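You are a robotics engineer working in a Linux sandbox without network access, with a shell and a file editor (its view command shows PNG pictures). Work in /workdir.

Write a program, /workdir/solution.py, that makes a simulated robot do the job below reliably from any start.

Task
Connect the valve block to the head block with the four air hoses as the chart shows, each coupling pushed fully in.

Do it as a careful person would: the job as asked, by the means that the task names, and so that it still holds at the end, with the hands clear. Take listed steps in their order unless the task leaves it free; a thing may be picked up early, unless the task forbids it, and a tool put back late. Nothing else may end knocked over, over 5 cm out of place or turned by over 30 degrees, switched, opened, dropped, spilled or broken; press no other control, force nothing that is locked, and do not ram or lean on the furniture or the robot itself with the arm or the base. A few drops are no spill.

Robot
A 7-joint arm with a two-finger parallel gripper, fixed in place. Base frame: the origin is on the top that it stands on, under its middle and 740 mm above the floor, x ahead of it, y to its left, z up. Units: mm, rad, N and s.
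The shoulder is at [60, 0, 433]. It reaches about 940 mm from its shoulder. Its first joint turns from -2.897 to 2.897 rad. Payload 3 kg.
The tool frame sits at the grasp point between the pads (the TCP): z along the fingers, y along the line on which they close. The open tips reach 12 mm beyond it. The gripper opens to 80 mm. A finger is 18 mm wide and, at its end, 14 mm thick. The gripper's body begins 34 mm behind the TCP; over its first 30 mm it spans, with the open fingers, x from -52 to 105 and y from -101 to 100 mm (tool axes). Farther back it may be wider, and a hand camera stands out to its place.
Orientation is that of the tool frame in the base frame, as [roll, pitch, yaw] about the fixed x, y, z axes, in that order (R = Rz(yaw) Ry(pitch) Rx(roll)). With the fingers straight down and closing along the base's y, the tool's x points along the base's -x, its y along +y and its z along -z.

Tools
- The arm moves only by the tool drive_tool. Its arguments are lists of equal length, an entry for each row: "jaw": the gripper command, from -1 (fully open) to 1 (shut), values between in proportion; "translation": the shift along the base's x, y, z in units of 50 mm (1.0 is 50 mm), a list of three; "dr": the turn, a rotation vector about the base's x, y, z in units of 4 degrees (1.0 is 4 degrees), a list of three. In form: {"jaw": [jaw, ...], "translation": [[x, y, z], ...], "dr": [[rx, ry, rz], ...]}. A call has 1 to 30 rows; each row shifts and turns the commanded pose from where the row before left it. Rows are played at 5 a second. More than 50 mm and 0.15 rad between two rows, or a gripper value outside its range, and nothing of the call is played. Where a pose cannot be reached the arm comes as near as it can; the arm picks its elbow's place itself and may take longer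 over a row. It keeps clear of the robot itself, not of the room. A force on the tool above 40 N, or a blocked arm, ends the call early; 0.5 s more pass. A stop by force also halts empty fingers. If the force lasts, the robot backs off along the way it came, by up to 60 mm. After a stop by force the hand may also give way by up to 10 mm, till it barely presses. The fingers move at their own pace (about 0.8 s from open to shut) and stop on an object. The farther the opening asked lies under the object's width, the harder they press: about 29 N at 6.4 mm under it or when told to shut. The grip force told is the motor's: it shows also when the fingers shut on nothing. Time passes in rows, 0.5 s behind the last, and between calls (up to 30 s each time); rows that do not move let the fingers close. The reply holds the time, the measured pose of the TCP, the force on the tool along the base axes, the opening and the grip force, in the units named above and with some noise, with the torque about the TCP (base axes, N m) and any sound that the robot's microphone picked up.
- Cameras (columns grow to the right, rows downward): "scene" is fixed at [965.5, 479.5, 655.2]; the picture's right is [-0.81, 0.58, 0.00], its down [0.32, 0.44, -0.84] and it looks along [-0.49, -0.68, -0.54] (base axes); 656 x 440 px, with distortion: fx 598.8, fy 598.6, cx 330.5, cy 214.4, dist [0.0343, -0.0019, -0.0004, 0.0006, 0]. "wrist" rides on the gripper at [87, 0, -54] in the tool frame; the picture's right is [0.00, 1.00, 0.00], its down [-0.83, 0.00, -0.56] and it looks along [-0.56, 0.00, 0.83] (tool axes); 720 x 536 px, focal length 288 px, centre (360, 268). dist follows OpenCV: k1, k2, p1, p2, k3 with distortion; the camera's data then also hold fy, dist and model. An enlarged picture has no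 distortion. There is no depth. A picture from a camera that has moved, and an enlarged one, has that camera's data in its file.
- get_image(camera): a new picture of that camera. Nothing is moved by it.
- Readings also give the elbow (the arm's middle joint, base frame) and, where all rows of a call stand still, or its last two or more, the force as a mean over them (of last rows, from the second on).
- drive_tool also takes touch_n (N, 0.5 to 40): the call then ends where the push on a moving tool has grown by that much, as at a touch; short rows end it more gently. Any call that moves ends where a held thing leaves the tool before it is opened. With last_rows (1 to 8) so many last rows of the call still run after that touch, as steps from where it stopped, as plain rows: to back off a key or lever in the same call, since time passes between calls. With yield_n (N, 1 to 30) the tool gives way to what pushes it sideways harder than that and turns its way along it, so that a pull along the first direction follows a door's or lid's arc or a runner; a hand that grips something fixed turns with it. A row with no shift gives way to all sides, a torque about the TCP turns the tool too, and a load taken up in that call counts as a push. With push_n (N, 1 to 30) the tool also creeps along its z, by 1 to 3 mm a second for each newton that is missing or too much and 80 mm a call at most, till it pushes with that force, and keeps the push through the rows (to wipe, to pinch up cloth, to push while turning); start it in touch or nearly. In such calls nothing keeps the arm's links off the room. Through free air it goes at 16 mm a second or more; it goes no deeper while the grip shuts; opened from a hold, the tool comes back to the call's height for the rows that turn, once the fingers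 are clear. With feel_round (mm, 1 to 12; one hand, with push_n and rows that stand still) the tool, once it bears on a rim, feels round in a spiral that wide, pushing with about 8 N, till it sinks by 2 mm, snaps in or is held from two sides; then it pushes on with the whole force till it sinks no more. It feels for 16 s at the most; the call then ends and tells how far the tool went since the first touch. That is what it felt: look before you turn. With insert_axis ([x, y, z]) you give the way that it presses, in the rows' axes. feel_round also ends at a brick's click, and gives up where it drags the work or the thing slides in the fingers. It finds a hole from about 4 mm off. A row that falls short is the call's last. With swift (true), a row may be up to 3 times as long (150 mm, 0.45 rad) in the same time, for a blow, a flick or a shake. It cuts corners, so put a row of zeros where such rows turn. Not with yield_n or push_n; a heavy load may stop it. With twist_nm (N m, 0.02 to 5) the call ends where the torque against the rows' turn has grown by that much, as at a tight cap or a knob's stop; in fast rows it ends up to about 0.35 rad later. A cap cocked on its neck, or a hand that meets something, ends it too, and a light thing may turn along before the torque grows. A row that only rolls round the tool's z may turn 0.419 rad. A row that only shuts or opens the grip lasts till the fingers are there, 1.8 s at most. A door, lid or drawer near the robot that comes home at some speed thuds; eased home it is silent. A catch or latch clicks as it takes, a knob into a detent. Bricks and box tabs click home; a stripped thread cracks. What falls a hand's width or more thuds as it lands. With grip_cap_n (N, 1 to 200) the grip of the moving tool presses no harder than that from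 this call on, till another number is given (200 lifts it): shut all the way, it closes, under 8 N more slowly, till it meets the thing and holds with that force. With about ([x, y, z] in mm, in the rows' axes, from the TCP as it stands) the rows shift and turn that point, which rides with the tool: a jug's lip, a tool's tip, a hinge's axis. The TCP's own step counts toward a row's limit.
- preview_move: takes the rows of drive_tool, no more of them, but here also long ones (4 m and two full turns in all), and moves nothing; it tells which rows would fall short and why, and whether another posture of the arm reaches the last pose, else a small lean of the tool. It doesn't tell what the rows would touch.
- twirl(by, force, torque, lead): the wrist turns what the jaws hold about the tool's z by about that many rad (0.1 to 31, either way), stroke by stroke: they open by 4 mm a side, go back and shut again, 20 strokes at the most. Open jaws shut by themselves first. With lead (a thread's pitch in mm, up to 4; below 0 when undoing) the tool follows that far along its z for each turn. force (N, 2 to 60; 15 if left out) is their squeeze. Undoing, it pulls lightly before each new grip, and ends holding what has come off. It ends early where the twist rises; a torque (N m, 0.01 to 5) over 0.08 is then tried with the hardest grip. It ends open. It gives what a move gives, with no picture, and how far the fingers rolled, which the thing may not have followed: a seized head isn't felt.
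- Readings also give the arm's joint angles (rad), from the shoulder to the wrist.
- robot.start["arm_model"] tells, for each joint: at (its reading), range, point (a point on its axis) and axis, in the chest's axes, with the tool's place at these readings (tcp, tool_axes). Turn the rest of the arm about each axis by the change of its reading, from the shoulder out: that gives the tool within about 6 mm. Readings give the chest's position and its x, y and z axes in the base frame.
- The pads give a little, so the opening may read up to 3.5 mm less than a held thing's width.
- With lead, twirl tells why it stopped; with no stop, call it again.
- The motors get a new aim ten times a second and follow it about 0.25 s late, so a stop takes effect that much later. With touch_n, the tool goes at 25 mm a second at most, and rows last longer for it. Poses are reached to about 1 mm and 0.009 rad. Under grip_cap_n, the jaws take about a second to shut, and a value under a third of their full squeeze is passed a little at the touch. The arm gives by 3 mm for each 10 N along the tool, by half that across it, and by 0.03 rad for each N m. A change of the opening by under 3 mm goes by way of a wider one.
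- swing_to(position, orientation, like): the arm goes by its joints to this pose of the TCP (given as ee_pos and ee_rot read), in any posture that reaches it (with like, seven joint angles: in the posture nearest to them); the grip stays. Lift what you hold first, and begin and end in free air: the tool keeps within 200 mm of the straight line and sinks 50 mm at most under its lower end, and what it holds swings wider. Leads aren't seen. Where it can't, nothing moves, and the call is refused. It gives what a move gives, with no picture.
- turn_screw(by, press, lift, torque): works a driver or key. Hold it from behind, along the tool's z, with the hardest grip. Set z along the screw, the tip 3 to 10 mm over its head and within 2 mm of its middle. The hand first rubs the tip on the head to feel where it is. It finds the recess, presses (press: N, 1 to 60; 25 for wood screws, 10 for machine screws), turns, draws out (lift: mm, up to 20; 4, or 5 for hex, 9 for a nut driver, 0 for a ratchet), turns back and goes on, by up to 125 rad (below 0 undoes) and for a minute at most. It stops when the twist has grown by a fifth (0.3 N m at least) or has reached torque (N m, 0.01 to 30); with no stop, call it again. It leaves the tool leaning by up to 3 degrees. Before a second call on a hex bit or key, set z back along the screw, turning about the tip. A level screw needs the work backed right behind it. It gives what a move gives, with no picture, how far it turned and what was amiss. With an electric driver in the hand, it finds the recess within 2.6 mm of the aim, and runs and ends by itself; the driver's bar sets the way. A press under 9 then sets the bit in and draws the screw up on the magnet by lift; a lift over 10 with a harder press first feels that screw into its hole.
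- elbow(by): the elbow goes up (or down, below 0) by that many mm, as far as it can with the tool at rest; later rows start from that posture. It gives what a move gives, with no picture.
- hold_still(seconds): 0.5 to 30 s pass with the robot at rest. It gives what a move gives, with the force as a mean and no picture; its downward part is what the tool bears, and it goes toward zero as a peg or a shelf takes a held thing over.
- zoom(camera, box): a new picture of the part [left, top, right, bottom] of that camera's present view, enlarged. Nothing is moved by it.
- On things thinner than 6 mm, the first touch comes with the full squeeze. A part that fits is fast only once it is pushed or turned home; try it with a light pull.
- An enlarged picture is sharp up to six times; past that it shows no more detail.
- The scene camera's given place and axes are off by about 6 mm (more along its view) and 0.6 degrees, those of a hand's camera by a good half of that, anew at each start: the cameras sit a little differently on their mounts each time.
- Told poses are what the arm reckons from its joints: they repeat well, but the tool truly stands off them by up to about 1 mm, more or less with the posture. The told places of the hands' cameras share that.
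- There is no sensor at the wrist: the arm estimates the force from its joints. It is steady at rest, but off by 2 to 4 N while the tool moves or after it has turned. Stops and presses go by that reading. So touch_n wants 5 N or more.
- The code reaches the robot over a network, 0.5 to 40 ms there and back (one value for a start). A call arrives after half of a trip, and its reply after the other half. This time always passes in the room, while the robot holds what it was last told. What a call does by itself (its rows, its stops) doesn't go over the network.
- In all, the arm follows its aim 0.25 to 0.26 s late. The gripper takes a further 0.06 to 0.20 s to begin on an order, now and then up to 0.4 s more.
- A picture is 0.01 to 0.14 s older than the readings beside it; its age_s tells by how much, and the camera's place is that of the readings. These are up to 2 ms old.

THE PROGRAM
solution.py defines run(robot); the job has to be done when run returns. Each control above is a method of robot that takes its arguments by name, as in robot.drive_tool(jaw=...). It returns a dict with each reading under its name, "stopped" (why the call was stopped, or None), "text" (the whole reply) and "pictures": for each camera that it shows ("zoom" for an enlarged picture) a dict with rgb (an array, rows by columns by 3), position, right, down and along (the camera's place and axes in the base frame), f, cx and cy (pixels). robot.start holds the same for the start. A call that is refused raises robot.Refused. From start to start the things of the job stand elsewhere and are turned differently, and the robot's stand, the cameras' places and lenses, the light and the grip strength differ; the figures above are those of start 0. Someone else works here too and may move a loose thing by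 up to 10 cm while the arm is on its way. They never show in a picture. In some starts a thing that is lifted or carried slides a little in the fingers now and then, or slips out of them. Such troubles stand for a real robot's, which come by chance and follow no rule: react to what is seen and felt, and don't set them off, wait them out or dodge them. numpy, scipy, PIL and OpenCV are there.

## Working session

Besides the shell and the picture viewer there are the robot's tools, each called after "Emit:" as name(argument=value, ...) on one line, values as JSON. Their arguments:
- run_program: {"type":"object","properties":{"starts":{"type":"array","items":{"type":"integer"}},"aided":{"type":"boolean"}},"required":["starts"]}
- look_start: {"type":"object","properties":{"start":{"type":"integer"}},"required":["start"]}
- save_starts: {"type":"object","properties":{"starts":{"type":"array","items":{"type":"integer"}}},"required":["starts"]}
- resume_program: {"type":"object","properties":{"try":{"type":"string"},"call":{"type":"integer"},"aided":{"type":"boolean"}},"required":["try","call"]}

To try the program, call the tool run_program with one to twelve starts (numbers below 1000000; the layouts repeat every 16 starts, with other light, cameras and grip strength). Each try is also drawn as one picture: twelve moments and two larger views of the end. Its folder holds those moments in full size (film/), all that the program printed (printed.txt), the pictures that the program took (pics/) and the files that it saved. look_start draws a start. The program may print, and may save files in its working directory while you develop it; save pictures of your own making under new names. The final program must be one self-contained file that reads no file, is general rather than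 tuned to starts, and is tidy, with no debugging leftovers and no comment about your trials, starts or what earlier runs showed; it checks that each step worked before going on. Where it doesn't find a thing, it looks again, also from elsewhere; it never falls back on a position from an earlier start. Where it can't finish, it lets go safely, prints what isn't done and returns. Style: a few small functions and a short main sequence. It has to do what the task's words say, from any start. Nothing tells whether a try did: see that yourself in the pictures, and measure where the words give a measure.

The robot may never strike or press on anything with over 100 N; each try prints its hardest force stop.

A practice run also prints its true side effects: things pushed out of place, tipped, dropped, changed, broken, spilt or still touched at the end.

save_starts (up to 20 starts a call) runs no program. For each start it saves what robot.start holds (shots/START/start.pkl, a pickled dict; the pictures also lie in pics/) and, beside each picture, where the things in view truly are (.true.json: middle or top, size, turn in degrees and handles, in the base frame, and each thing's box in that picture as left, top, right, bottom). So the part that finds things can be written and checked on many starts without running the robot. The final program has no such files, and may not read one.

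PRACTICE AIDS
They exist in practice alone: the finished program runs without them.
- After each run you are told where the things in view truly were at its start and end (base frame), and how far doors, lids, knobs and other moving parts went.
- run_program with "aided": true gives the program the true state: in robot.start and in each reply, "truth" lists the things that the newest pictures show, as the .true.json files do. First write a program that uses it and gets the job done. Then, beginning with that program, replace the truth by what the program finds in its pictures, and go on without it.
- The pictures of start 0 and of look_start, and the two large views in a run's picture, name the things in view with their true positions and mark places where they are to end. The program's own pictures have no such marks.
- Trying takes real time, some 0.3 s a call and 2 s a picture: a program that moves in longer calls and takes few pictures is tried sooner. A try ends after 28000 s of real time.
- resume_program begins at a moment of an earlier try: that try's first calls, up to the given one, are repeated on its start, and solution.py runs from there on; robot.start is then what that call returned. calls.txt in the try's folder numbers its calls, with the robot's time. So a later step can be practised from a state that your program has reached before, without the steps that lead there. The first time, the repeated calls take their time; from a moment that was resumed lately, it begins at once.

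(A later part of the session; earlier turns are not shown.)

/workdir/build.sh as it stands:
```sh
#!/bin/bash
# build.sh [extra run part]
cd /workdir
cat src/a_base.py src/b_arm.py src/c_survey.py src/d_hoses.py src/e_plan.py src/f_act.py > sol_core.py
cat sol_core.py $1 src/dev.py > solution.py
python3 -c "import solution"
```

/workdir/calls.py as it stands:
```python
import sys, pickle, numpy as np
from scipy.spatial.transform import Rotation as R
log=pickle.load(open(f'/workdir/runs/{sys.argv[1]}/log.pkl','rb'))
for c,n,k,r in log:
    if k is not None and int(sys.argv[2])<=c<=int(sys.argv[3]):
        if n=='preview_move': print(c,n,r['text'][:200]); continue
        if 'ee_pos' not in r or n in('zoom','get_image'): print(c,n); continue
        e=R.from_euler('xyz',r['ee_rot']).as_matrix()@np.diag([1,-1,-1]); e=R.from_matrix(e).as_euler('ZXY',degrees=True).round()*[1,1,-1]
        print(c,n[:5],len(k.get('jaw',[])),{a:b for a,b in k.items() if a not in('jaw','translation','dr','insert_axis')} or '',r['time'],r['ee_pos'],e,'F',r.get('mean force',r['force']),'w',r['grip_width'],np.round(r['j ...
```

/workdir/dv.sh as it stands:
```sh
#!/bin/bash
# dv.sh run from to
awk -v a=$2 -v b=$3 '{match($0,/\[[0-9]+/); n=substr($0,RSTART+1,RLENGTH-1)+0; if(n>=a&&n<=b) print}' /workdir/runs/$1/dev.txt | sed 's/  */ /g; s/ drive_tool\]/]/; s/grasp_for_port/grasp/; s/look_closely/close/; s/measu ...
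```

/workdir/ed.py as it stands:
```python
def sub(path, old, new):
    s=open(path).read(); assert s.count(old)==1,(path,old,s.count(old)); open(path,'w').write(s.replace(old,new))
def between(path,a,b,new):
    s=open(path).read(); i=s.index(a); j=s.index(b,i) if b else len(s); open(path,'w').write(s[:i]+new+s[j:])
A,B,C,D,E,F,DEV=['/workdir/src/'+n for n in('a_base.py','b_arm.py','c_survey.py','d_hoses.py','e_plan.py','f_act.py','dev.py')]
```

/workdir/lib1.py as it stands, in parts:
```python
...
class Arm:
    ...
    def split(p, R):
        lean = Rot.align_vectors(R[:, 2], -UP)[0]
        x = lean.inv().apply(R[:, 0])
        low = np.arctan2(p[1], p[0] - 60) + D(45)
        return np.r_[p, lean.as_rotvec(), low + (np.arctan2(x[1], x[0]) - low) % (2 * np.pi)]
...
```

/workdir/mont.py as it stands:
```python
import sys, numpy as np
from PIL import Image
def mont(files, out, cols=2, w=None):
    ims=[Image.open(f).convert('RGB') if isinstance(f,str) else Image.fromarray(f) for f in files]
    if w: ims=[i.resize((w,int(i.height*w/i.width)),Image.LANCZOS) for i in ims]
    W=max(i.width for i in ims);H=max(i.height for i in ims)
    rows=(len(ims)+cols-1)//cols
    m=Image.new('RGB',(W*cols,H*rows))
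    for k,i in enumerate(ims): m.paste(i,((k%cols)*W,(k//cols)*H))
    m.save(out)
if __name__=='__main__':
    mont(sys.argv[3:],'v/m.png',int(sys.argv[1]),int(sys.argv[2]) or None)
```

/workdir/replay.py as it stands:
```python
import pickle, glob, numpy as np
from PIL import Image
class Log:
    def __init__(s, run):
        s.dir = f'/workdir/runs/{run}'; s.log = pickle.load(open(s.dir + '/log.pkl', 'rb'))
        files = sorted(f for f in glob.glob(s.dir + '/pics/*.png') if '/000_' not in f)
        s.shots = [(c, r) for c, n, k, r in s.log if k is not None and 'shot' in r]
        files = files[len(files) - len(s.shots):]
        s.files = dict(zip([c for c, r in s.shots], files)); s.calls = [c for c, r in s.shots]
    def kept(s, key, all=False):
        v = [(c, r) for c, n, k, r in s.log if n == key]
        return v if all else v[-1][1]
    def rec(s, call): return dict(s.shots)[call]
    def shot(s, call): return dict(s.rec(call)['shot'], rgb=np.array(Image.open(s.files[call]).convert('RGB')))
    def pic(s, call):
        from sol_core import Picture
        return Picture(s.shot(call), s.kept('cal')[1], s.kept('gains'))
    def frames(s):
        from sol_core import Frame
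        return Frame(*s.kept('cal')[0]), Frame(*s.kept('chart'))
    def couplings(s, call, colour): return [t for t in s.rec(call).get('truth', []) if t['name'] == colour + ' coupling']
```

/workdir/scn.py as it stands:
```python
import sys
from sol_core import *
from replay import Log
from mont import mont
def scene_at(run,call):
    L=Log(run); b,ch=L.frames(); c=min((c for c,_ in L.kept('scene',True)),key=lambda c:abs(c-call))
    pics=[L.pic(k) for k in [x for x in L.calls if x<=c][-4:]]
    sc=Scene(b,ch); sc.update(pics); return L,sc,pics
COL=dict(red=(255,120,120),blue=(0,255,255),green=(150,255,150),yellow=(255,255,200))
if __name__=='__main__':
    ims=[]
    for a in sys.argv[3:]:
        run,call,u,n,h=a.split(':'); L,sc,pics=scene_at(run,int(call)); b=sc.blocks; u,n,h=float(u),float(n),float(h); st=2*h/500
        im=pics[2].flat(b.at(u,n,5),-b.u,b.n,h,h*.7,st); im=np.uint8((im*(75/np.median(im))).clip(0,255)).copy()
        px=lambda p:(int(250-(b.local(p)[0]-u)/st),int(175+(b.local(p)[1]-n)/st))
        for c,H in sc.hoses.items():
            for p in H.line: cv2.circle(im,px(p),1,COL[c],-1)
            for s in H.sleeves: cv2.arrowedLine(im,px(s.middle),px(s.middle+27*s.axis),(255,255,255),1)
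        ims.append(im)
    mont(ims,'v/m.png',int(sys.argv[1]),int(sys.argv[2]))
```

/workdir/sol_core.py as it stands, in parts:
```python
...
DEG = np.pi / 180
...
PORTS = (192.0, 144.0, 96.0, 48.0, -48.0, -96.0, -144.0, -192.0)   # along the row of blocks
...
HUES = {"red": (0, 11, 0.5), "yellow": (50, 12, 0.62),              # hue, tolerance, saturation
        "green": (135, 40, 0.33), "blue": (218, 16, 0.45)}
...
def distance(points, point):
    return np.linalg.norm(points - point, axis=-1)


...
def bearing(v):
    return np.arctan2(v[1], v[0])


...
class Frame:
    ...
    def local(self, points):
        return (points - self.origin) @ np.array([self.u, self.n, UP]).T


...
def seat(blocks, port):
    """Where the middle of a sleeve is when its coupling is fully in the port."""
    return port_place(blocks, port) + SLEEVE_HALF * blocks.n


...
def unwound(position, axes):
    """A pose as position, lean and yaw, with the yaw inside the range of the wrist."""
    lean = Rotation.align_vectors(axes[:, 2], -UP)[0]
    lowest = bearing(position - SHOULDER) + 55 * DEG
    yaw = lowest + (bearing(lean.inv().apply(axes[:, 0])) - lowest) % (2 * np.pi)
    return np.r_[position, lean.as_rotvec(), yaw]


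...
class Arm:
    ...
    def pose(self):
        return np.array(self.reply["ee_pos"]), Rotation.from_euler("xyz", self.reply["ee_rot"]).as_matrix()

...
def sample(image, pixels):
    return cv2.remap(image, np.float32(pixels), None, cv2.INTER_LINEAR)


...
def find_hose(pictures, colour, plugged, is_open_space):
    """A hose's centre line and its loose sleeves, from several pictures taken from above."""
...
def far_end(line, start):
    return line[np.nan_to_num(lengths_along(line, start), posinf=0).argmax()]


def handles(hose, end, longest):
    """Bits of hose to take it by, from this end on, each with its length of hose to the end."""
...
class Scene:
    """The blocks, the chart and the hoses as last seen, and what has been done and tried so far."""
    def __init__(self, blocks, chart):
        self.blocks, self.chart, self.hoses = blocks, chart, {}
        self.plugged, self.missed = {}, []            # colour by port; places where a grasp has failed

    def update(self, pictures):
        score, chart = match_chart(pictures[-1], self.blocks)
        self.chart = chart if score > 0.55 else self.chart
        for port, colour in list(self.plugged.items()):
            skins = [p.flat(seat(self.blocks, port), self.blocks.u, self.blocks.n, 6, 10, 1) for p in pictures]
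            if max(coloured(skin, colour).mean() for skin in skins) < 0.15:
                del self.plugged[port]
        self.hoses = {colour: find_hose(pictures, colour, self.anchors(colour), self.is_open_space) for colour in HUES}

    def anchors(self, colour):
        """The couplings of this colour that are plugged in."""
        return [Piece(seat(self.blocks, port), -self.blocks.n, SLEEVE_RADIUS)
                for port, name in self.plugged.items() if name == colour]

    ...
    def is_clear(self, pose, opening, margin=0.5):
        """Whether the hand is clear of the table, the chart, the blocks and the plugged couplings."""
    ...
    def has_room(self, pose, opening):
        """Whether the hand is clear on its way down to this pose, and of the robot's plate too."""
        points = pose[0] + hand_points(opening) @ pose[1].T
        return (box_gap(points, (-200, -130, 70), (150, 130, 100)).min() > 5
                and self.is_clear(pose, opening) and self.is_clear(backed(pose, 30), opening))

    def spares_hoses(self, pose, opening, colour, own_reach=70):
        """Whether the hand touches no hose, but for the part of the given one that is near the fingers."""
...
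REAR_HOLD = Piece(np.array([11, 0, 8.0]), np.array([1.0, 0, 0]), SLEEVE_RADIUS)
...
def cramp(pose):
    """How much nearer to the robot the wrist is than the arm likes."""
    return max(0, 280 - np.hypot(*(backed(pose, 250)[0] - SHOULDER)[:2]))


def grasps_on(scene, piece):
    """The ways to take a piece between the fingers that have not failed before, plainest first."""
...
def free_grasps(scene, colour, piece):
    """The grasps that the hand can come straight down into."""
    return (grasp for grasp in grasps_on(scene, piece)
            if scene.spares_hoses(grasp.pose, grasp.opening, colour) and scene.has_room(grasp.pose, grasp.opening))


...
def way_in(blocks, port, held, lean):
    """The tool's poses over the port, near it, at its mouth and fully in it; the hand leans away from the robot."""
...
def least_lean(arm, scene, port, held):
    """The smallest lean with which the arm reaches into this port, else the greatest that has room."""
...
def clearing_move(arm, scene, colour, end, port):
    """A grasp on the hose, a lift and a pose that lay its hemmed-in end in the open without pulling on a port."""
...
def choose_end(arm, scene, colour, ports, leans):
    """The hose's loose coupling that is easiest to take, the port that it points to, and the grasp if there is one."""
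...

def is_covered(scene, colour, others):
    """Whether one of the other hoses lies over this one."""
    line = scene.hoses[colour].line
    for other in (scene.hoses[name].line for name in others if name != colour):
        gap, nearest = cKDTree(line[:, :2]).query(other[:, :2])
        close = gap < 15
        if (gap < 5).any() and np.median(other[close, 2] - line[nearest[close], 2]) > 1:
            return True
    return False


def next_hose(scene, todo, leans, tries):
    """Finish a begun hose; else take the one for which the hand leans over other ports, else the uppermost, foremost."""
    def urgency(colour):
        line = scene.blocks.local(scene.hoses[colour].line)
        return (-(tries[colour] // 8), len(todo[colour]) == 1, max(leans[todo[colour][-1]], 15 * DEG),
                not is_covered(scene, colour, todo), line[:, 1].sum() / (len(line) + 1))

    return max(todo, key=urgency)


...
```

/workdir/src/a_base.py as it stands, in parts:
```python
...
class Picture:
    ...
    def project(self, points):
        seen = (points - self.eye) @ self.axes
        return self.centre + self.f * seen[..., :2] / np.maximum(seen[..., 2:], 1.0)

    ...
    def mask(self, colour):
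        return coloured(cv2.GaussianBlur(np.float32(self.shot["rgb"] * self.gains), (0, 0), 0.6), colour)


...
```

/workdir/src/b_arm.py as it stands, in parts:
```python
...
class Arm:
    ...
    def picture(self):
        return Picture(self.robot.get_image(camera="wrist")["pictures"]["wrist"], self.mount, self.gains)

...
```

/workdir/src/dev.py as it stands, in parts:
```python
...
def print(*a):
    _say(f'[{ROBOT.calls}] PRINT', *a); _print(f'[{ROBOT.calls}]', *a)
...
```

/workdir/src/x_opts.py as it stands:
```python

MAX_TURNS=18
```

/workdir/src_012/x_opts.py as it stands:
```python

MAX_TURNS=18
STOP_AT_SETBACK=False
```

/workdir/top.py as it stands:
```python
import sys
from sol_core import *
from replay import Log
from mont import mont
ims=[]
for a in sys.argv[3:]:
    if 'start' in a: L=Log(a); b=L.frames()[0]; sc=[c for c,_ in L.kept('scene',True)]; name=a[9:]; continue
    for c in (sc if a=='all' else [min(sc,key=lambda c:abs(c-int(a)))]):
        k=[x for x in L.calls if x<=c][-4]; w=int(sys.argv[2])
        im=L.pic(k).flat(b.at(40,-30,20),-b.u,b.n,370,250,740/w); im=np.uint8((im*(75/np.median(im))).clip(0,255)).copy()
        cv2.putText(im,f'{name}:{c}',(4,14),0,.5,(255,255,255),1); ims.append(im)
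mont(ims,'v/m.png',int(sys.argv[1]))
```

```bash
cd /workdir && python3 - <<'EOF'
s=open('scn.py').read()
s=s.replace("sc=Scene(b,ch); sc.update(pics)","""sc=Scene(b,ch)
    sc.plugged={p:col for k in [x for x in L.calls if x<=c][-4:] for col in HUES for t in L.couplings(k,col) for p in range(8) if distance(seat(b,p),t['centre'])<2.5}
    sc.update(pics)""")
open('scn.py','w').write(s)
EOF
cat > t_plan3.py <<'EOF'
import sys,time
from multiprocessing import Pool
from sol_core import *
from scn import scene_at
cv2.setNumThreads(1)
class FA:
    def reaches(s,*p): return all(cramp(x)<75 for x in p)
PLAN=dict(red=[0,6],blue=[1,4],yellow=[2,7],green=[3,5])
def one(a):
    run,call=a.split(':'); L,sc,_=scene_at(run,int(call)); b=sc.blocks; arm=FA(); t=time.time()
    leans=[least_lean(arm,sc,p,REAR_HOLD) for p in range(8)]
    todo={c:f for c,ps in PLAN.items() if (f:=[p for p in ps if p not in sc.plugged])}
    col=next_hose(sc,todo,leans,Counter()); o=f"{a[2:]} cov:{''.join(c[0] for c in todo if is_covered(sc,c,todo))} {col} "
    if sc.hoses[col].sleeves: s,port,g=choose_end(arm,sc,col,todo[col],leans); end=s.middle
    else: g=None; port=todo[col][0]; end=far_end(sc.hoses[col].line,sc.anchors(col)[0].middle)
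    o+=f"p{port} {b.local(end).round()} "
    if g: o+=f"{g.held.middle[::2].round(1)} {np.arctan2(g.held.axis[2],g.held.axis[0])/DEG:.0f} o{g.opening}"+(f" SLIDE {distance(g.landing.pose[0],g.pose[0]):.0f} o{g.landing.opening}" if g.landing else '')
    else:
        try:
            g,lift,tg=clearing_move(arm,sc,col,end,port); o+=f"CLEAR {b.local(g.pose[0]).round()} lift {lift:.0f} to {b.local(tg[0]).round()} turn {(unwound(*tg)[6]-unwound(*g.pose)[6])/DEG:.0f}"
        except Setback as e: o+='NO ROOM'
    return ' '.join(o.split())+f" {time.time()-t:.0f}s"
if __name__=='__main__': print('\n'.join(Pool(2).map(one,sys.argv[1:],1)))
EOF
export OMP_NUM_THREADS=1; python3 t_plan3.py 012_start{0,1,2,5,7,11}:0 013_start{3,4,6,8}:0 $(for r in runs/01[23]_*; do grep -E "grasp_for_port.*none" $r/dev.txt | head -9 | sed -E "s/^\[([0-9]+)\].*/$(basename $r):\1/"; done | grep -v start3: | grep -vE "4:(98|114|130|147)")
```

```text
2_start0:0 cov: yellow p7 [-247. -68. 10.] [-0.2 6.3] 2 o27 0s
2_start1:0 cov:r yellow p7 [-281. -48. 9.] [0.3 9.5] 30 o27 0s
2_start2:0 cov: red p0 [367. -24. 10.] [5.2 4.4] -4 o27 2s
2_start5:0 cov: yellow p7 [-262. 164. 9.] [4.8 5.2] 4 o27 4s
2_start7:0 cov:r yellow p7 [-193. 97. 15.] [11.2 5.9] -2 o27 0s
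2_start11:0 cov:g yellow p7 [-205. 76. 9.] [11.2 5.2] -4 o27 0s
3_start3:0 cov: yellow p2 [249. -78. 8.] [4.8 6.1] -0 o34 SLIDE 74 o37 7s
3_start4:0 cov:ry green p3 [157. -3. 56.] [5.4 5.9] -4 o27 0s
3_start6:0 cov: red p6 [-265. -88. 8.] [3.7 8. ] 10 o27 0s
3_start8:0 cov:g red p0 [336. 20. 8.] [5. 6.1] -0 o27 6s
2_start0:100 cov: red p0 [307. -92. 9.] [5.2 5.1] -4 o27 5s
2_start0:150 cov: red p0 [ 234. -121. 8.] [5. 6.1] 0 o27 SLIDE 51 o17 4s
2_start1:215 cov: blue p1 [ 300. -173. 9.] [5.2 5.2] -4 o27 3s
2_start1:236 cov: blue p1 [285. -35. 8.] [5. 6.1] -0 o27 4s
2_start11:114 cov:g red p0 [352. -44. 8.] [5. 5.9] 0 o27 4s
2_start11:254 cov: green p3 [ 311. -132. 8.] [5. 6.1] -0 o27 5s
2_start11:351 cov: green p3 [83. 74. 26.] CLEAR [-70. 130. 26.] lift 150 to [-70. 90. 26.] turn -4 5s
2_start11:424 cov: green p3 [67. 55. 9.] [10.5 5.1] 0 o28 SLIDE 28 o24 2s
2_start11:440 cov: green p3 [67. 54. 10.] CLEAR [ 64. 106. 15.] lift 60 to [190. 122. 15.] turn 60 8s
2_start2:37 cov: red p0 [367. -24. 10.] [5.2 4.4] -4 o27 2s
2_start2:199 cov: yellow p2 [157. 73. 16.] CLEAR [ 30. -27. 63.] lift 100 to [-166. 109. 63.] turn -4 3s
2_start2:240 cov: yellow p2 [205. 70. 16.] [0. 9.] 0 o27 0s
2_start2:348 cov: blue p1 [ 244. -184. 9.] [5.2 5.2] -4 o27 3s
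2_start2:369 cov: blue p1 [229. -95. 9.] [5. 5.1] -0 o27 4s
2_start2:388 cov: blue p4 [-225. -187. 8.] CLEAR [-182. -175. 16.] lift 60 to [-205. -140. 16.] turn -16 12s
2_start2:488 cov: blue p1 [150. 62. 13.] [2.5 7.6] 20 o27 SLIDE 51 o17 3s
2_start5:195 cov: green p3 [ 185. -108. 13.] [3.7 4.5] 20 o27 2s
2_start5:250 cov: green p5 [ 236. -132. 12.] [4. 4.3] 16 o27 0s
2_start5:270 cov: green p5 [ 238. -134. 11.] [4.3 4. ] 12 o27 0s
2_start5:290 cov:g green p5 [ 238. -131. 10.] [4.5 4.3] 8 o27 0s
2_start5:342 cov: blue p1 [275. 34. 8.] CLEAR [167. 131. 13.] lift 90 to [126. 116. 13.] turn 31 4s
2_start7:127 cov: green p3 [ 117. -113. 8.] [5. 6.1] -0 o27 SLIDE 45 o17 4s
2_start7:146 cov: green p3 [ 114. -114. 8.] [5. 5.9] -0 o27 SLIDE 45 o17 5s
2_start7:225 cov: red p0 [ 208. -149. 8.] [5. 5.9] 0 o27 SLIDE 45 o17 5s
2_start7:246 cov: red p0 [ 173. -155. 10.] [5.2 4.4] -4 o27 SLIDE 45 o17 5s
2_start7:371 cov: blue p1 [163. 83. 9.] [5.2 5.1] -4 o27 SLIDE 38 o24 2s
2_start7:421 cov: blue p1 [180. 58. 15.] [5.8 9.8] 44 o21 0s
3_start4:80 cov: green p3 [172. -37. 13.] CLEAR [-9. 38. 13.] lift 120 to [47. 65. 13.] turn 60 12s
3_start4:163 cov: green p3 [171. -37. 14.] CLEAR [-12. 47. 13.] lift 120 to [47. 71. 13.] turn 60 12s
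3_start4:187 cov:y green p3 [194. -36. 12.] CLEAR [113. -63. 26.] lift 70 to [204. 68. 26.] turn -13 4s
3_start4:239 cov: yellow p2 [332. -42. 8.] [0. 6.1] -0 o27 6s
3_start4:354 cov: red p0 [ 217. -126. 8.] [5. 6.1] -0 o27 SLIDE 45 o17 4s
3_start6:68 cov: red p0 [ 209. -124. 9.] [5.2 5.1] -4 o27 SLIDE 60 o11 3s
3_start6:89 cov: red p0 [ 190. -125. 10.] [5. 4.4] -0 o27 SLIDE 66 o17 4s
3_start6:111 cov: red p0 [ 169. -126. 10.] [5. 3.6] -0 o27 SLIDE 45 o11 2s
3_start6:133 cov:b red p0 [ 153. -130. 8.] [5. 6.1] 0 o27 SLIDE 45 o17 5s
3_start6:153 cov: red p0 [ 135. -133. 9.] [5. 5.1] 0 o27 SLIDE 45 o17 5s
3_start6:253 cov:b green p5 [-188. -122. 8.] [5. 6.1] -0 o27 SLIDE 99 o11 4s
3_start6:446 cov: yellow p2 [ 347. -184. 9.] [5.2 5.2] -4 o27 4s
3_start6:467 cov: yellow p2 [345. -90. 10.] [5. 4.4] 0 o27 4s
3_start8:38 cov:g red p0 [336. 20. 8.] [5. 6.1] -0 o27 6s
3_start8:208 cov:g blue p1 [ 335. -145. 9.] [5.2 5.1] -4 o27 3s
3_start8:229 cov:g blue p1 [294. -49. 10.] [5.2 3.6] -4 o27 4s
3_start8:282 cov: blue p1 [ 133. -164. 8.] [3.6 8.3] 10 o27 SLIDE 45 o17 4s
3_start8:304 cov: blue p1 [ 118. -161. 8.] [11. 6.1] -0 o27 SLIDE 39 o17 4s
```

```bash
cd /workdir && cat > /tmp/e3.py <<'EOF'
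import sys; sys.path.insert(0,'/workdir')
from ed import *
between(E,'        for port, colour in list(self.plugged.items()):','    def anchors','''        self.pictures, sleeve = pictures, np.outer([-8, 0, 8], self.blocks.n)
        self.plugged = {port: colour for port, colour in self.plugged.items()
                        if self.shows(colour, seat(self.blocks, port) + sleeve) > 0.1}
        self.hoses = {colour: find_hose(pictures, colour, self.anchors(colour), self.is_open_space) for colour in HUES}

    def shows(self, colour, points):
        """The share of these points that have this colour in the pictures."""
        return np.mean([sample(picture.mask(colour), picture.project(points[None])) for picture in self.pictures])

    def covers(self, upper, lower):
        """Whether the first hose lies over the second."""
        line = self.hoses[upper].line
        crossing = line[cKDTree(self.hoses[lower].line[:, :2]).query(line[:, :2])[0] < 3.5]
        return len(crossing) > 0 and self.shows(upper, crossing) > self.shows(lower, crossing)

''')
sub(E,"self.blocks, self.chart, self.hoses = blocks, chart, {}","self.blocks, self.chart, self.pictures, self.hoses = blocks, chart, [], {}")
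between(F,'def is_covered(','def next_hose','')
sub(F,"not is_covered(scene, colour, todo)","not any(scene.covers(other, colour) for other in todo)")
sub('/workdir/t_plan3.py',"''.join(c[0] for c in todo if is_covered(sc,c,todo))","','.join(o[0]+'/'+c[0] for c in todo for o in todo if sc.covers(o,c))")
EOF
python3 /tmp/e3.py; echo -e "\nMAX_TURNS=22" > src/x_opts.py; ./build.sh src/x_opts.py; export OMP_NUM_THREADS=1; python3 t_plan3.py 012_start{0,1,2,5,7,11}:0 013_start{3,4,6,8}:0
```

```text
2_start0:0 cov: yellow p7 [-247. -68. 10.] [-0.2 6.3] 2 o27 1s
2_start1:0 cov:y/r yellow p7 [-281. -48. 9.] [0.3 9.5] 30 o27 1s
2_start2:0 cov:y/r yellow p7 [-309. -63. 10.] [1. 8.9] 22 o27 2s
2_start5:0 cov: yellow p7 [-262. 164. 9.] [4.8 5.2] 4 o27 5s
2_start7:0 cov:g/r yellow p7 [-193. 97. 15.] [11.2 5.9] -2 o27 1s
2_start11:0 cov:b/g yellow p7 [-205. 76. 9.] [11.2 5.2] -4 o27 1s
3_start3:0 cov:y/r yellow p2 [249. -78. 8.] [4.8 6.1] -0 o34 SLIDE 74 o37 9s
3_start4:0 cov:g/r,g/y green p3 [157. -3. 56.] [5.4 5.9] -4 o27 2s
3_start6:0 cov: red p6 [-265. -88. 8.] [3.7 8. ] 10 o27 1s
3_start8:0 cov:b/g red p0 [336. 20. 8.] [5. 6.1] -0 o27 7s
```

Emit:
run_program(starts=[3,4,6,9,10,12], aided=true)

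```text
start 3: the program ran to its end; ended at 614 s after 416 calls; force stops 0; side effects: none; picture: runs/016_start3/film.png
truly, at the start (base frame, mm): red hose middle [439.0, 426.0, 4.0]; red coupling middle [590.0, 647.0, 8.0], turned 150.0 degrees; red coupling middle [257.0, 230.0, 8.0], turned 132.0 degrees; blue hose middle [471.0, 328.0, 4.0]; blue coupling middle [619.0, 509.0, 8.0], turned 140.0 degrees; blue coupling middle [321.0, 149.0, 8.0], turned 140.0 degrees; yellow hose middle [328.0, 360.0, 4.0]; yellow coupling middle [525.0, 506.0, 8.0], turned 119.0 degrees; green hose middle [379.0, 273.0, 4.0]; green coupling middle [525.0, 429.0, 8.0], turned 136.0 degrees; green coupling middle [230.0, 120.0, 8.0], turned 136.0 degrees; hose chart middle [589.0, 230.0, 133.0], turned -134.0 degrees
truly, at the end (base frame, mm): red hose middle [208.0, 508.0, 12.0]; red coupling middle [406.0, 544.0, 26.0], turned 46.0 degrees; red coupling middle [169.0, 306.0, 26.0], turned -135.0 degrees; blue hose middle [219.0, 523.0, 18.0]; blue coupling middle [373.0, 510.0, 26.0], turned 45.0 degrees; blue coupling middle [237.0, 374.0, 26.0], turned -135.0 degrees; yellow hose middle [156.0, 452.0, 12.0]; yellow coupling middle [339.0, 476.0, 26.0], turned 45.0 degrees; yellow coupling middle [135.0, 273.0, 26.0], turned -135.0 degrees; green hose middle [175.0, 469.0, 17.0]; green coupling middle [305.0, 442.0, 26.0], turned 45.0 degrees; green coupling middle [203.0, 340.0, 26.0], turned -134.0 degrees; hose chart middle [589.0, 230.0, 133.0], turned -134.0 degrees
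[52] Trying again: the fingers did not get hold
[107] Trying again: the hand met something on its way down
[416] All four hoses are connected.

start 4: the program ran to its end; ended at 976 s after 596 calls; force stops 0; side effects: none; picture: runs/016_start4/film.png
truly, at the start (base frame, mm): red hose middle [510.0, -130.0, 4.0]; red coupling middle [779.0, -115.0, 8.0], turned 93.0 degrees; red coupling middle [241.0, -142.0, 8.0], turned 93.0 degrees; blue hose middle [589.0, -189.0, 4.0]; blue coupling middle [821.0, -162.0, 8.0], turned 96.0 degrees; blue coupling middle [356.0, -214.0, 8.0], turned 96.0 degrees; yellow hose middle [562.0, -86.0, 4.0]; yellow coupling middle [810.0, -78.0, 8.0], turned 92.0 degrees; yellow coupling middle [313.0, -96.0, 8.0], turned 92.0 degrees; green hose middle [459.0, -139.0, 16.0]; green coupling middle [638.0, -39.0, 56.0], turned 130.0 degrees; green coupling middle [255.0, -182.0, 8.0], turned 91.0 degrees; hose chart middle [479.0, -392.0, 133.0], turned 174.0 degrees; pack of hose clips middle [85.0, -450.0, 20.0], turned 174.0 degrees
truly, at the end (base frame, mm): red hose middle [505.0, 113.0, 12.0]; red coupling middle [672.0, -3.0, 26.0], turned 1.0 degrees; red coupling middle [336.0, -2.0, 26.0], turned 180.0 degrees; blue hose middle [526.0, 114.0, 15.0]; blue coupling middle [624.0, -2.0, 26.0], turned -1.0 degrees; blue coupling middle [432.0, -3.0, 26.0], turned -180.0 degrees; yellow hose middle [438.0, 108.0, 12.0]; yellow coupling middle [576.0, -3.0, 26.0], turned 0.0 degrees; yellow coupling middle [288.0, -2.0, 26.0], turned 179.0 degrees; green hose middle [559.0, 170.0, -43.0]; green coupling middle [528.0, -3.0, 26.0], turned -180.0 degrees; hose chart middle [479.0, -392.0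, 133.0], turned 174.0 degrees
[596] Not connected: green.

start 6: the program ran to its end; ended at 578 s after 351 calls; force stops 0; side effects: none; picture: runs/016_start6/film.png
truly, at the start (base frame, mm): red hose middle [485.0, -174.0, 4.0]; red coupling middle [754.0, -171.0, 8.0], turned 90.0 degrees; red coupling middle [216.0, -174.0, 8.0], turned 90.0 degrees; blue hose middle [431.0, -254.0, 6.0]; blue coupling middle [660.0, -303.0, 8.0], turned 77.0 degrees; blue coupling middle [200.0, -216.0, 8.0], turned 83.0 degrees; yellow hose middle [581.0, -275.0, 4.0]; yellow coupling middle [830.0, -270.0, 8.0], turned 90.0 degrees; yellow coupling middle [332.0, -282.0, 8.0], turned 91.0 degrees; green hose middle [511.0, -219.0, 4.0]; green coupling middle [725.0, -225.0, 8.0], turned 88.0 degrees; green coupling middle [297.0, -210.0, 8.0], turned 88.0 degrees; hose chart middle [493.0, -418.0, 133.0], turned -179.0 degrees; pack of hose clips middle [85.0, -500.0, 20.0], turned 174.0 degrees
truly, at the end (base frame, mm): red hose middle [507.0, 61.0, 11.0]; red coupling middle [672.0, -53.0, 26.0], turned 0.0 degrees; red coupling middle [336.0, -52.0, 26.0], turned -180.0 degrees; blue hose middle [526.0, 64.0, 16.0]; blue coupling middle [624.0, -53.0, 26.0], turned -1.0 degrees; blue coupling middle [431.0, -53.0, 26.0], turned -178.0 degrees; yellow hose middle [434.0, 60.0, 19.0]; yellow coupling middle [576.0, -53.0, 26.0], turned 0.0 degrees; yellow coupling middle [288.0, -52.0, 26.0], turned 180.0 degrees; green hose middle [457.0, 58.0, 14.0]; green coupling middle [528.0, -52.0, 26.0], turned -1.0 degrees; green coupling middle [384.0, -53.0, 26.0], turned -179.0 degrees; hose chart middle [493.0, -419.0, 133.0], turned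 -180.0 degrees
[222] Trying again: the fingers did not get hold
[351] All four hoses are connected.

start 9: the program ran to its end; ended at 920 s after 592 calls; force stops 0; side effects: none; picture: runs/016_start9/film.png
truly, at the start (base frame, mm): red hose middle [425.0, 188.0, 4.0]; red coupling middle [600.0, 393.0, 8.0], turned 139.0 degrees; red coupling middle [255.0, -19.0, 8.0], turned 144.0 degrees; blue hose middle [638.0, 177.0, 4.0]; blue coupling middle [825.0, 318.0, 8.0], turned 127.0 degrees; blue coupling middle [451.0, 37.0, 8.0], turned 127.0 degrees; yellow hose middle [382.0, 349.0, 4.0]; yellow coupling middle [557.0, 526.0, 8.0], turned 135.0 degrees; yellow coupling middle [208.0, 171.0, 8.0], turned 135.0 degrees; green hose middle [381.0, 100.0, 6.0]; green coupling middle [555.0, 222.0, 8.0], turned 130.0 degrees; green coupling middle [188.0, 11.0, 8.0], turned 110.0 degrees
truly, at the end (base frame, mm): red hose middle [291.0, 365.0, 12.0]; red coupling middle [477.0, 402.0, 26.0], turned 45.0 degrees; red coupling middle [238.0, 165.0, 26.0], turned -133.0 degrees; blue hose middle [287.0, 377.0, 14.0]; blue coupling middle [443.0, 369.0, 26.0], turned 45.0 degrees; blue coupling middle [307.0, 233.0, 26.0], turned -135.0 degrees; yellow hose middle [253.0, 353.0, 11.0]; yellow coupling middle [409.0, 335.0, 26.0], turned 44.0 degrees; yellow coupling middle [166.0, 162.0, 8.0], turned 172.0 degrees; green hose middle [334.0, 162.0, 5.0]; green coupling middle [494.0, 303.0, 9.0], turned -49.0 degrees; green coupling middle [183.0, 10.0, 9.0], turned -44.0 degrees; hose chart middle [642.0, 7.0, 133.0], turned -136.0 degrees
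[221] Trying again: the yellow coupling is not where it was
[243] Trying again: the yellow coupling is not where it was
[262] Trying again: the yellow coupling is not where it was
[279] Trying again: the yellow coupling is not where it was
[362] Trying again: there is no room to take the green hose
[374] Trying again: there is no room to take the green hose
[386] Trying again: there is no room to take the green hose
[398] Trying again: there is no room to take the green hose
[411] Trying again: there is no room to take the green hose
[423] Trying again: there is no room to take the green hose
[435] Trying again: there is no room to take the green hose
[447] Trying again: there is no room to take the green hose
[579] Trying again: a pose is out of reach
[592] Not connected: yellow, green.

start 10: the program ran to its end; ended at 496 s after 304 calls; force stops 0; side effects: none; picture: runs/016_start10/film.png
truly, at the start (base frame, mm): red hose middle [476.0, -198.0, 4.0]; red coupling middle [745.0, -198.0, 8.0], turned 90.0 degrees; red coupling middle [207.0, -196.0, 8.0], turned 90.0 degrees; blue hose middle [485.0, -274.0, 4.0]; blue coupling middle [719.0, -283.0, 8.0], turned 88.0 degrees; blue coupling middle [252.0, -263.0, 8.0], turned 88.0 degrees; yellow hose middle [526.0, -153.0, 4.0]; yellow coupling middle [775.0, -148.0, 8.0], turned 91.0 degrees; yellow coupling middle [277.0, -159.0, 8.0], turned 91.0 degrees; green hose middle [468.0, -231.0, 4.0]; green coupling middle [682.0, -229.0, 8.0], turned 90.0 degrees; green coupling middle [254.0, -229.0, 8.0], turned 90.0 degrees; hose chart middle [407.0, -403.0, 133.0], turned -178.0 degrees
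truly, at the end (base frame, mm): red hose middle [509.0, 61.0, 12.0]; red coupling middle [672.0, -53.0, 26.0], turned -1.0 degrees; red coupling middle [336.0, -52.0, 26.0], turned -180.0 degrees; blue hose middle [523.0, 65.0, 18.0]; blue coupling middle [624.0, -53.0, 26.0], turned 0.0 degrees; blue coupling middle [432.0, -52.0, 26.0], turned -180.0 degrees; yellow hose middle [440.0, 58.0, 11.0]; yellow coupling middle [576.0, -53.0, 26.0], turned 0.0 degrees; yellow coupling middle [288.0, -51.0, 26.0], turned 180.0 degrees; green hose middle [456.0, 58.0, 16.0]; green coupling middle [528.0, -53.0, 26.0], turned -1.0 degrees; green coupling middle [384.0, -52.0, 26.0], turned -179.0 degrees; hose chart middle [407.0, -403.0, 133.0], turned -178.0 degrees
[304] All four hoses are connected.

start 12: the program ran to its end; ended at 536 s after 330 calls; force stops 0; side effects: none; picture: runs/016_start12/film.png
truly, at the start (base frame, mm): red hose middle [542.0, -138.0, 6.0]; red coupling middle [810.0, -144.0, 8.0], turned 86.0 degrees; red coupling middle [273.0, -134.0, 8.0], turned 87.0 degrees; blue hose middle [412.0, -210.0, 4.0]; blue coupling middle [646.0, -207.0, 8.0], turned 90.0 degrees; blue coupling middle [178.0, -210.0, 8.0], turned 90.0 degrees; yellow hose middle [589.0, -136.0, 4.0]; yellow coupling middle [834.0, -180.0, 8.0], turned 83.0 degrees; yellow coupling middle [342.0, -104.0, 8.0], turned 88.0 degrees; green hose middle [501.0, -172.0, 4.0]; green coupling middle [715.0, -176.0, 8.0], turned 87.0 degrees; green coupling middle [287.0, -166.0, 8.0], turned 89.0 degrees; hose chart middle [536.0, -365.0, 133.0], turned -172.0 degrees
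truly, at the end (base frame, mm): red hose middle [503.0, 111.0, 11.0]; red coupling middle [672.0, -3.0, 26.0], turned 0.0 degrees; red coupling middle [336.0, -2.0, 26.0], turned 180.0 degrees; blue hose middle [522.0, 115.0, 19.0]; blue coupling middle [624.0, -3.0, 26.0], turned 1.0 degrees; blue coupling middle [432.0, -2.0, 26.0], turned -179.0 degrees; yellow hose middle [434.0, 110.0, 14.0]; yellow coupling middle [576.0, -3.0, 26.0], turned 0.0 degrees; yellow coupling middle [288.0, -2.0, 26.0], turned -180.0 degrees; green hose middle [456.0, 107.0, 18.0]; green coupling middle [528.0, -3.0, 26.0], turned -1.0 degrees; green coupling middle [384.0, -3.0, 26.0], turned -179.0 degrees; hose chart middle [536.0, -365.0, 133.0], turned -172.0 degrees
[150] Trying again: the fingers did not get hold
[330] All four hoses are connected.
```

```bash
cd /workdir && cat > fin.py <<'EOF'
import sys
from sol_core import *
from replay import Log
for run in sys.argv[1:]:
    L=Log(run); b=L.frames()[0]; T={}
    for k in L.calls[-4:]:
        for t in L.rec(k).get('truth',[]):
            if 'coupling' in t['name']:
                l=b.local(np.array(t['centre'])); T[int(round(l[0]/48))]=f"{t['name'][0]}{l[1]:.1f}"
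    print(run,' '.join(T[k] for k in sorted(T,reverse=True)))
EOF
python3 fin.py 016_start{3,4,6,9,10,12} 013_start8 012_start7; python3 -c "
from replay import Log
L=Log('016_start10'); print([t for t in L.rec(L.calls[-3])['truth'] if 'yellow coup' in t['name']])"; ./dv.sh 016_start10 36 75 160; python3 calls.py 016_start10 58 72
```

```text
016_start3 r34.6 b34.0 y34.1 g34.2 b34.4 g34.5 r34.6 y35.4
016_start4 r33.8 b34.8 g269.8 g33.8 b33.8 r34.8 y34.7
016_start6 r33.8 b33.8 y33.8 g34.8 b33.7 g33.7 r34.7 y34.7
016_start9 r34.2 g-47.9 y34.8 b34.6 r35.2 y83.9 g-35.7
016_start10 r33.2 b33.2 y33.1 g33.1 b34.0 g34.0 r33.9 y34.9
016_start12 r32.3 b32.4 y32.5 g32.6 b33.8 g32.9 r34.0 y34.1
013_start8 r33.5 b33.4 y33.4 g72.4 b34.3 g34.3 r34.3 y34.3
012_start7 r33.5 b33.5 y34.4 g34.4 b35.3 g35.2 r35.2 y35.2
[{'name': 'yellow coupling', 'centre': [576.0, -53.0, 26.0], 'size': [16.0, 16.0, 52.0], 'yaw': 0.0, 'tilt': 90, 'foot_top_z': [17.0, 35.0]}, {'name': 'yellow coupling', 'centre': [288.0, -51.0, 26.0], 'size': [16.0, 16.0, 52.0], 'yaw': 180.0, 'tilt': 91, 'foot_top_z': [16.0, 35.0]}]
[38] over: r 264,-110,9 h0 p0, -277,-109,8 h180 p0 | y 295,-60,8 h3 p-0, -205,-72,9 h180 p4 | g -229,-142,9 h177 p4, 201,-141,9 h3 p4 | b 239,-195,8 h357 p0, -2
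[39] grasp: yellow 2 [5. 6.1] -0.0 open 27
[40] grasp: yellow 7 [11.2 5.2] -4.0 open 27
[45] close: -202,-72,9 h181 p-0 q1.04 err [-0.5 0.9 0.8] 0 tilt 90
[46] grasp: yellow 7 [11. 5.3] 0.1 open 27
[51] least_lean: 7 12
[54] hold: [9.6 5.9] 0.3 q1.13 truth [11.4 -0.1 6.2] tilt 90
[55] least_lean: 7 12
 [58] went: [0.1, -9.4, 0.7]; heard: snap sank
[72] over: r 265,-110,9 h0 p0, -275,-109,8 h180 p0 | y 172,-95,8 h348 p0 | g 202,-142,9 h0 p0, -227,-142,8 h180 p0 | b 239,-195,10 h357 p0, -229,-176,9 h177 p0 
[73] grasp: yellow 2 [5. 6.1] 0.0 open 27 SLIDE 66
58 drive 3 {'push_n': 18, 'feel_round': 4} 74.6 [289.4, -42.1, 32.5] [-90. -12.  -1.] F [-1.33, 9.02, -1.61] w 14.8 
59 drive 4  75.9 [289.4, -40.4, 32.3] [-90. -12.  -0.] F [-1.99, -5.15, -2.22] w 14.8 
60 drive 1  76.6 [289.3, -40.4, 32.4] [-90. -12.  -0.] F [-1.9, 2.5, -1.6] w 14.8 
61 drive 1  78.0 [288.4, -41.1, 32.2] [-90. -12.  -0.] F [-1.4, 3.18, -1.98] w 26.8 
62 drive 3  79.2 [300.8, -41.4, 88.2] [-90. -12.  -1.] F [-1.7, 2.7, -1.7] w 26.8 
63 drive 5  80.7 [355.5, -50.7, 169.8] [-90. -12.  -0.] F [-1.8, 2.9, -3.8] w 26.8 
64 drive 10  83.2 [630.8, 31.5, 329.7] [-90.  -0.  25.] F [-0.4, 1.3, -2.7] w 26.8 
65 get_image
66 drive 7  85.1 [410.6, 10.6, 329.6] [-90.  -0.  25.] F [0.3, 0.7, -1.8] w 26.8 
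67 get_image
68 drive 5  86.6 [500.6, -89.0, 329.9] [-90.  -0.  25.] F [-0.1, 2.4, 0.2] w 26.8 
69 get_image
70 drive 5  88.2 [590.9, -88.2, 329.3] [-90.  -0.  48.] F [-2.1, 1.1, -1.6] w 26.8 
71 get_image
72 drive 7  91.9 [609.3, -85.6, 169.8] [-90.  -0.   0.] F [-2.9, -0.2, -1.1] w 26.8 
```

```bash
cd /workdir && python3 top.py 6 300 016_start4 all && python3 -c "
from PIL import Image; i=Image.open('v/m.png'); i.crop((0,0,i.width,i.height//2)).save('v/m.png')"; ./dv.sh 016_start4 0 260 150 | grep -E "grasp|clearing|PRINT|over" | sed -E 's/over:.*\| (g [^|]*)\|.*/\1/' | cut -c1-90 | paste -sd' '
```

```text
[37] g -225,-144,9 h180 p4, 157,-3,55 h36 p0  [38] grasp: green 5 [5.2 5.1] -4.0 open 27 [39] grasp: green 3 [5. 6.3] 0.0 open 27 [44] grasp: green 3 [5.5 2. ] -11.3 open 27 [71] g -164,-113,13 h252 p-20  [71] grasp: green 5 none [72] clearing_move: [-149. -74. 38.] lift 60 to [-106. 110. 38.] [93] g  [94] clearing_move: [38. 165. 20.] lift 60 to [37. 100. 20.] [114] g  [115] clearing_move: [37. 169. 20.] lift 60 to [37. 103. 20.] [136] g  [137] clearing_move: [38. 168. 23.] lift 60 to [37. 103. 23.] [157] g  [158] clearing_move: [38. 168. 23.] lift 60 to [37. 103. 23.] [179] g  [180] clearing_move: [39. 168. 23.] lift 60 to [37. 102. 23.] [201] g  [202] clearing_move: [40. 165. 25.] lift 60 to [37. 102. 25.] [222] g  [223] grasp: yellow 2 [5. 6.1] -0.0 open 21 [223] grasp: yellow 7 none [228] grasp: yellow 2 [5. 5.5] -0.3 open 21 [253] g  [253] grasp: yellow 7 none [254] clearing_move: [-70. -78. 13.] lift 85 to [-19. 103. 13.]
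```

View /workdir/v/m.png

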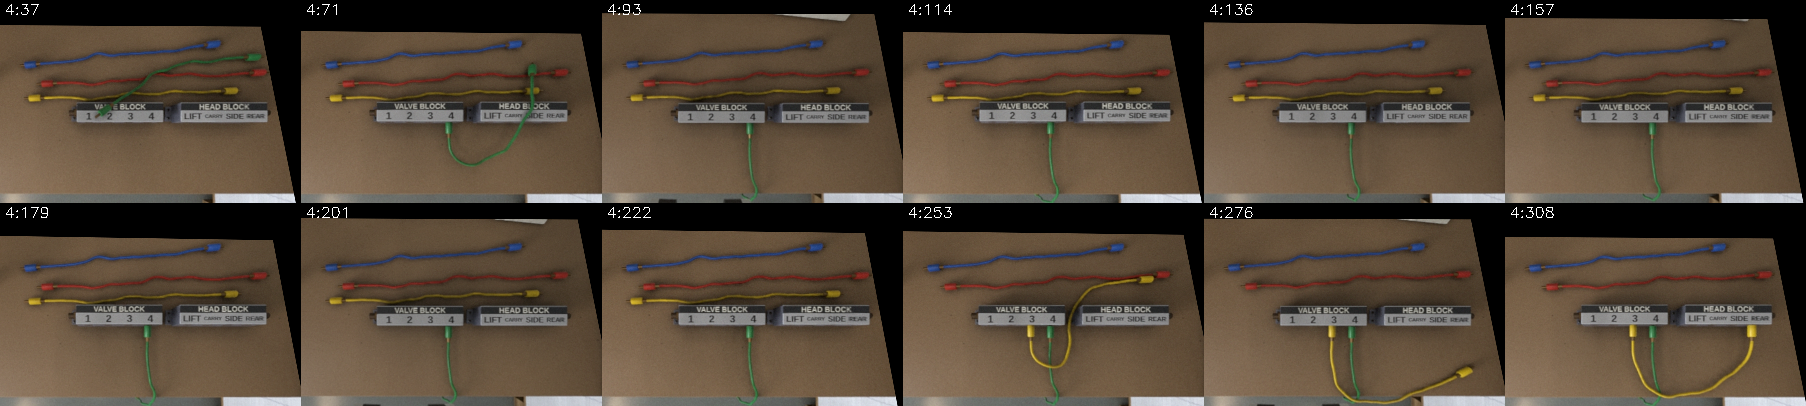

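```bash
cd /workdir && cat > t_why.py <<'EOF'
import sys
from sol_core import *
from scn import scene_at
for a in sys.argv[1:]:
    run,call,col,port,lean=a.split(':'); L,sc,_=scene_at(run,int(call)); b=sc.blocks; port=int(port)
    for s in sc.hoses[col].sleeves:
        C=Counter()
        for g in grasps_on(sc,s):
            st=way_in(b,port,g.held,float(lean)*DEG)[-1]
            C[''.join(k if v else '-' for k,v in zip('HRTC',(sc.spares_hoses(g.pose,g.opening,col),sc.has_room(g.pose,g.opening),(unwound(*g.pose)[6]-unwound(*st)[6])*np.sign(PORTS[port])>-120*DEG,sc.is_clear(st,26))))]+=1
        print(a,b.local(s.middle).round(),round((bearing(s.axis)-b.angle)/DEG%360),dict(C))
        print('  ',[(l,round((bearing(h.axis)-b.angle)/DEG%360),len(list(free_grasps(sc,col,h)))) for l,h in handles(sc.hoses[col],s.middle,220)])
EOF
python3 t_why.py 016_start4:71:green:5:0 016_start4:253:yellow:7:12 016_start9:362:green:5:0; python3 scn.py 3 400 016_start4:71:-150:-90:110 016_start4:253:-150:-90:110 016_start9:362:-80:-20:300;  ./dv.sh 016_start9 25 110 170 | grep -v over:
```

```text
016_start4:71:green:5:0 [-164. -113.   13.] 252 {'-RTC': 316, '-RT-': 118, '--T-': 8, '--TC': 4, 'HRT-': 8}
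   [(45, 252, 44), (60, 248, 0), (75, 258, 0), (90, 262, 25), (105, 259, 60), (120, 245, 328), (135, 238, 218), (150, 239, 72), (165, 245, 334), (180, 245, 703), (195, 240, 862), (210, 239, 862)]
016_start4:253:yellow:7:12 [-199.  -95.    9.] 180 {'-RT-': 64, '--TC': 72, '-RTC': 42, '--T-': 56, '-R--': 100, '---C': 36, '-R-C': 42, '----': 92}
   [(45, 186, 0), (60, 186, 0), (75, 185, 0), (90, 187, 0), (105, 195, 0), (120, 196, 9), (135, 203, 174), (150, 219, 270), (165, 229, 186), (180, 233, 96), (195, 235, 0), (210, 238, 0)]
016_start9:362:green:5:0 [131. -47.   9.] 357 {'H-TC': 366, 'H-T-': 126}
   [(45, 357, 0), (60, 358, 0), (75, 360, 0), (90, 356, 0), (105, 354, 0), (120, 349, 0), (135, 338, 0), (150, 342, 0), (165, 358, 0), (180, 6, 0), (195, 9, 0), (210, 359, 0)]
016_start9:362:green:5:0 [-293.  -34.   12.] 180 {'H-TC': 234, 'H-T-': 82, 'H--C': 136, 'H---': 74}
   [(45, 180, 0), (60, 183, 0), (75, 177, 0), (90, 173, 0), (105, 175, 0), (120, 187, 0), (135, 198, 0), (150, 186, 0), (165, 180, 0), (180, 179, 0), (195, 179, 0), (210, 174, 0)]
[27] least_lean: 6 18
[29] least_lean: 7 18
[40] grasp: yellow 7 none
[41] grasp: yellow 2 [5. 5.1] -0.0 open 27
[44] close: 335,65,8 h1 p-0 q0.90 err [0.7 -0.4 0.1] 1 tilt 90
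[45] grasp: yellow 2 [5. 6.] 0.3 open 27
[54] hold: [4.4 5.8] 0.5 q1.12 truth [5.3 -0.7 5.3] tilt 90
 [57] went: [4.8, -4.0, -1.4]; heard: snap sank
[71] grasp: yellow 7 none
```

View /workdir/v/m.png

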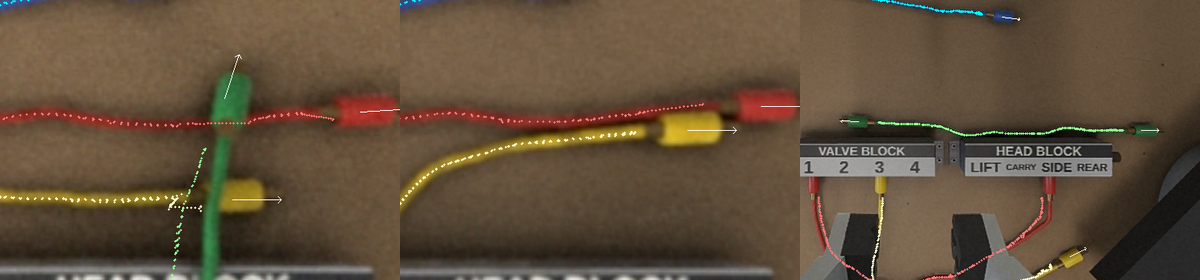

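```bash
cd /workdir && python3 - <<'EOF'
from sol_core import *
from scn import scene_at
L,sc,pics=scene_at('016_start4',71); b=sc.blocks
s=sc.hoses['green'].sleeves[0]
l=sc.hoses['red'].line; l=b.local(l[distance(l,s.middle)<50]); l=l[np.argsort(l[:,0])]; print(l[::2,2].round())
for c in ('red','blue','yellow'): print(c,np.percentile(sc.hoses[c].line[:,2],[5,25,50,75,95]).round(1))
print(L.couplings(L.calls[[i for i,k in enumerate(L.calls) if k<=71][-2]],'green'))
print([t for t in L.rec(L.calls[8])['truth'] if 'hose' in t['name']][:2])
for r in ('016_start3','016_start6','016_start9','016_start10','016_start12'):
    L,sc,pics=scene_at(r,0); print(r,[np.percentile(sc.hoses[c].line[:,2],[50,90]).round(1).tolist() for c in HUES])
EOF
python3 calls.py 016_start4 75 80 | cut -c1-150
```

```text
[18. 14.  8. 10.  5.  8. 10.  8.  6.  9.  6.  8.  9. 11. 13. 16. 15. 14.
 12. 11. 10.  8.  7.  6.  4.  4.  7.  6.  4.  5.  5.  4.  4.]
red [ 3.5  4.1  5.3  6.7 14.7]
blue [ 3.6  4.   5.1  6.6 11.5]
yellow [ 3.7  4.3  6.4  8.9 32.6]
[{'name': 'green coupling', 'centre': [528.0, -3.0, 26.0], 'size': [16.0, 16.0, 52.0], 'yaw': 1.0, 'tilt': 90, 'foot_top_z': [17.0, 35.0]}, {'name': 'green coupling', 'centre': [316.0, -147.0, 13.0], 'size': [16.0, 16.0, 52.0], 'yaw': 179.0, 'tilt': 64, 'foot_top_z': [-8.0, 34.0]}]
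[{'name': 'red hose', 'centre': [510.0, -130.0, 4.0], 'corners': [[265.0, -141.0, 8.0], [265.0, -141.0, 8.0], [755.0, -116.0, 8.0], [755.0, -116.0, 8.0]], 'top_z': 8.0}, {'name': 'blue hose', 'centre': [589.0, -189.0, 4.0], 'corners': [[380.0, -211.0, 8.0], [380.0, -211.0, 8.0], [797.0, -165.0, 8.0], [797.0, -165.0, 8.0]], 'top_z': 8.0}]
016_start3 [[5.7, 8.1], [6.1, 10.5], [5.4, 9.3], [5.2, 7.7]]
016_start6 [[4.7, 8.0], [7.3, 13.1], [5.0, 8.7], [6.5, 11.5]]
016_start9 [[4.9, 7.3], [3.8, 10.1], [7.2, 66.0], [3.9, 7.5]]
016_start10 [[3.8, 6.3], [4.2, 7.5], [3.9, 7.3], [3.3, 6.2]]
016_start12 [[6.1, 9.5], [5.6, 9.6], [5.2, 7.9], [5.0, 9.5]]
75 drive 2  101.1 [328.9, -111.2, 92.4] [-88.   0.  -0.] F [0.7, -0.6, -1.2] w 23.7 
76 drive 2  102.0 [331.2, -110.7, 92.6] [-88.  -0.   0.] F [0.5, -0.8, -1.4] w 23.7 
77 drive 10 {'touch_n': 12} 104.7 [329.8, -111.5, 38.3] [-88.  -0.  -1.] F [-0.4, 0.7, 0.6] w 23.7 
78 drive 1  105.6 [329.7, -111.5, 38.3] [-88.  -0.  -1.] F [-0.33, 0.87, 0.95] w 5.5 
79 drive 26 {'touch_n': 12} 116.1 [373.0, 73.4, 98.1] [-148.    0.   -0.] F [0.1, 0.6, -0.5] w 5.5 
80 drive 14 {'touch_n': 8} 119.8 [373.7, 73.5, 17.2] [-148.    0.   -0.] F [0.4, -0.3, 3.4] w 5.5 
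```

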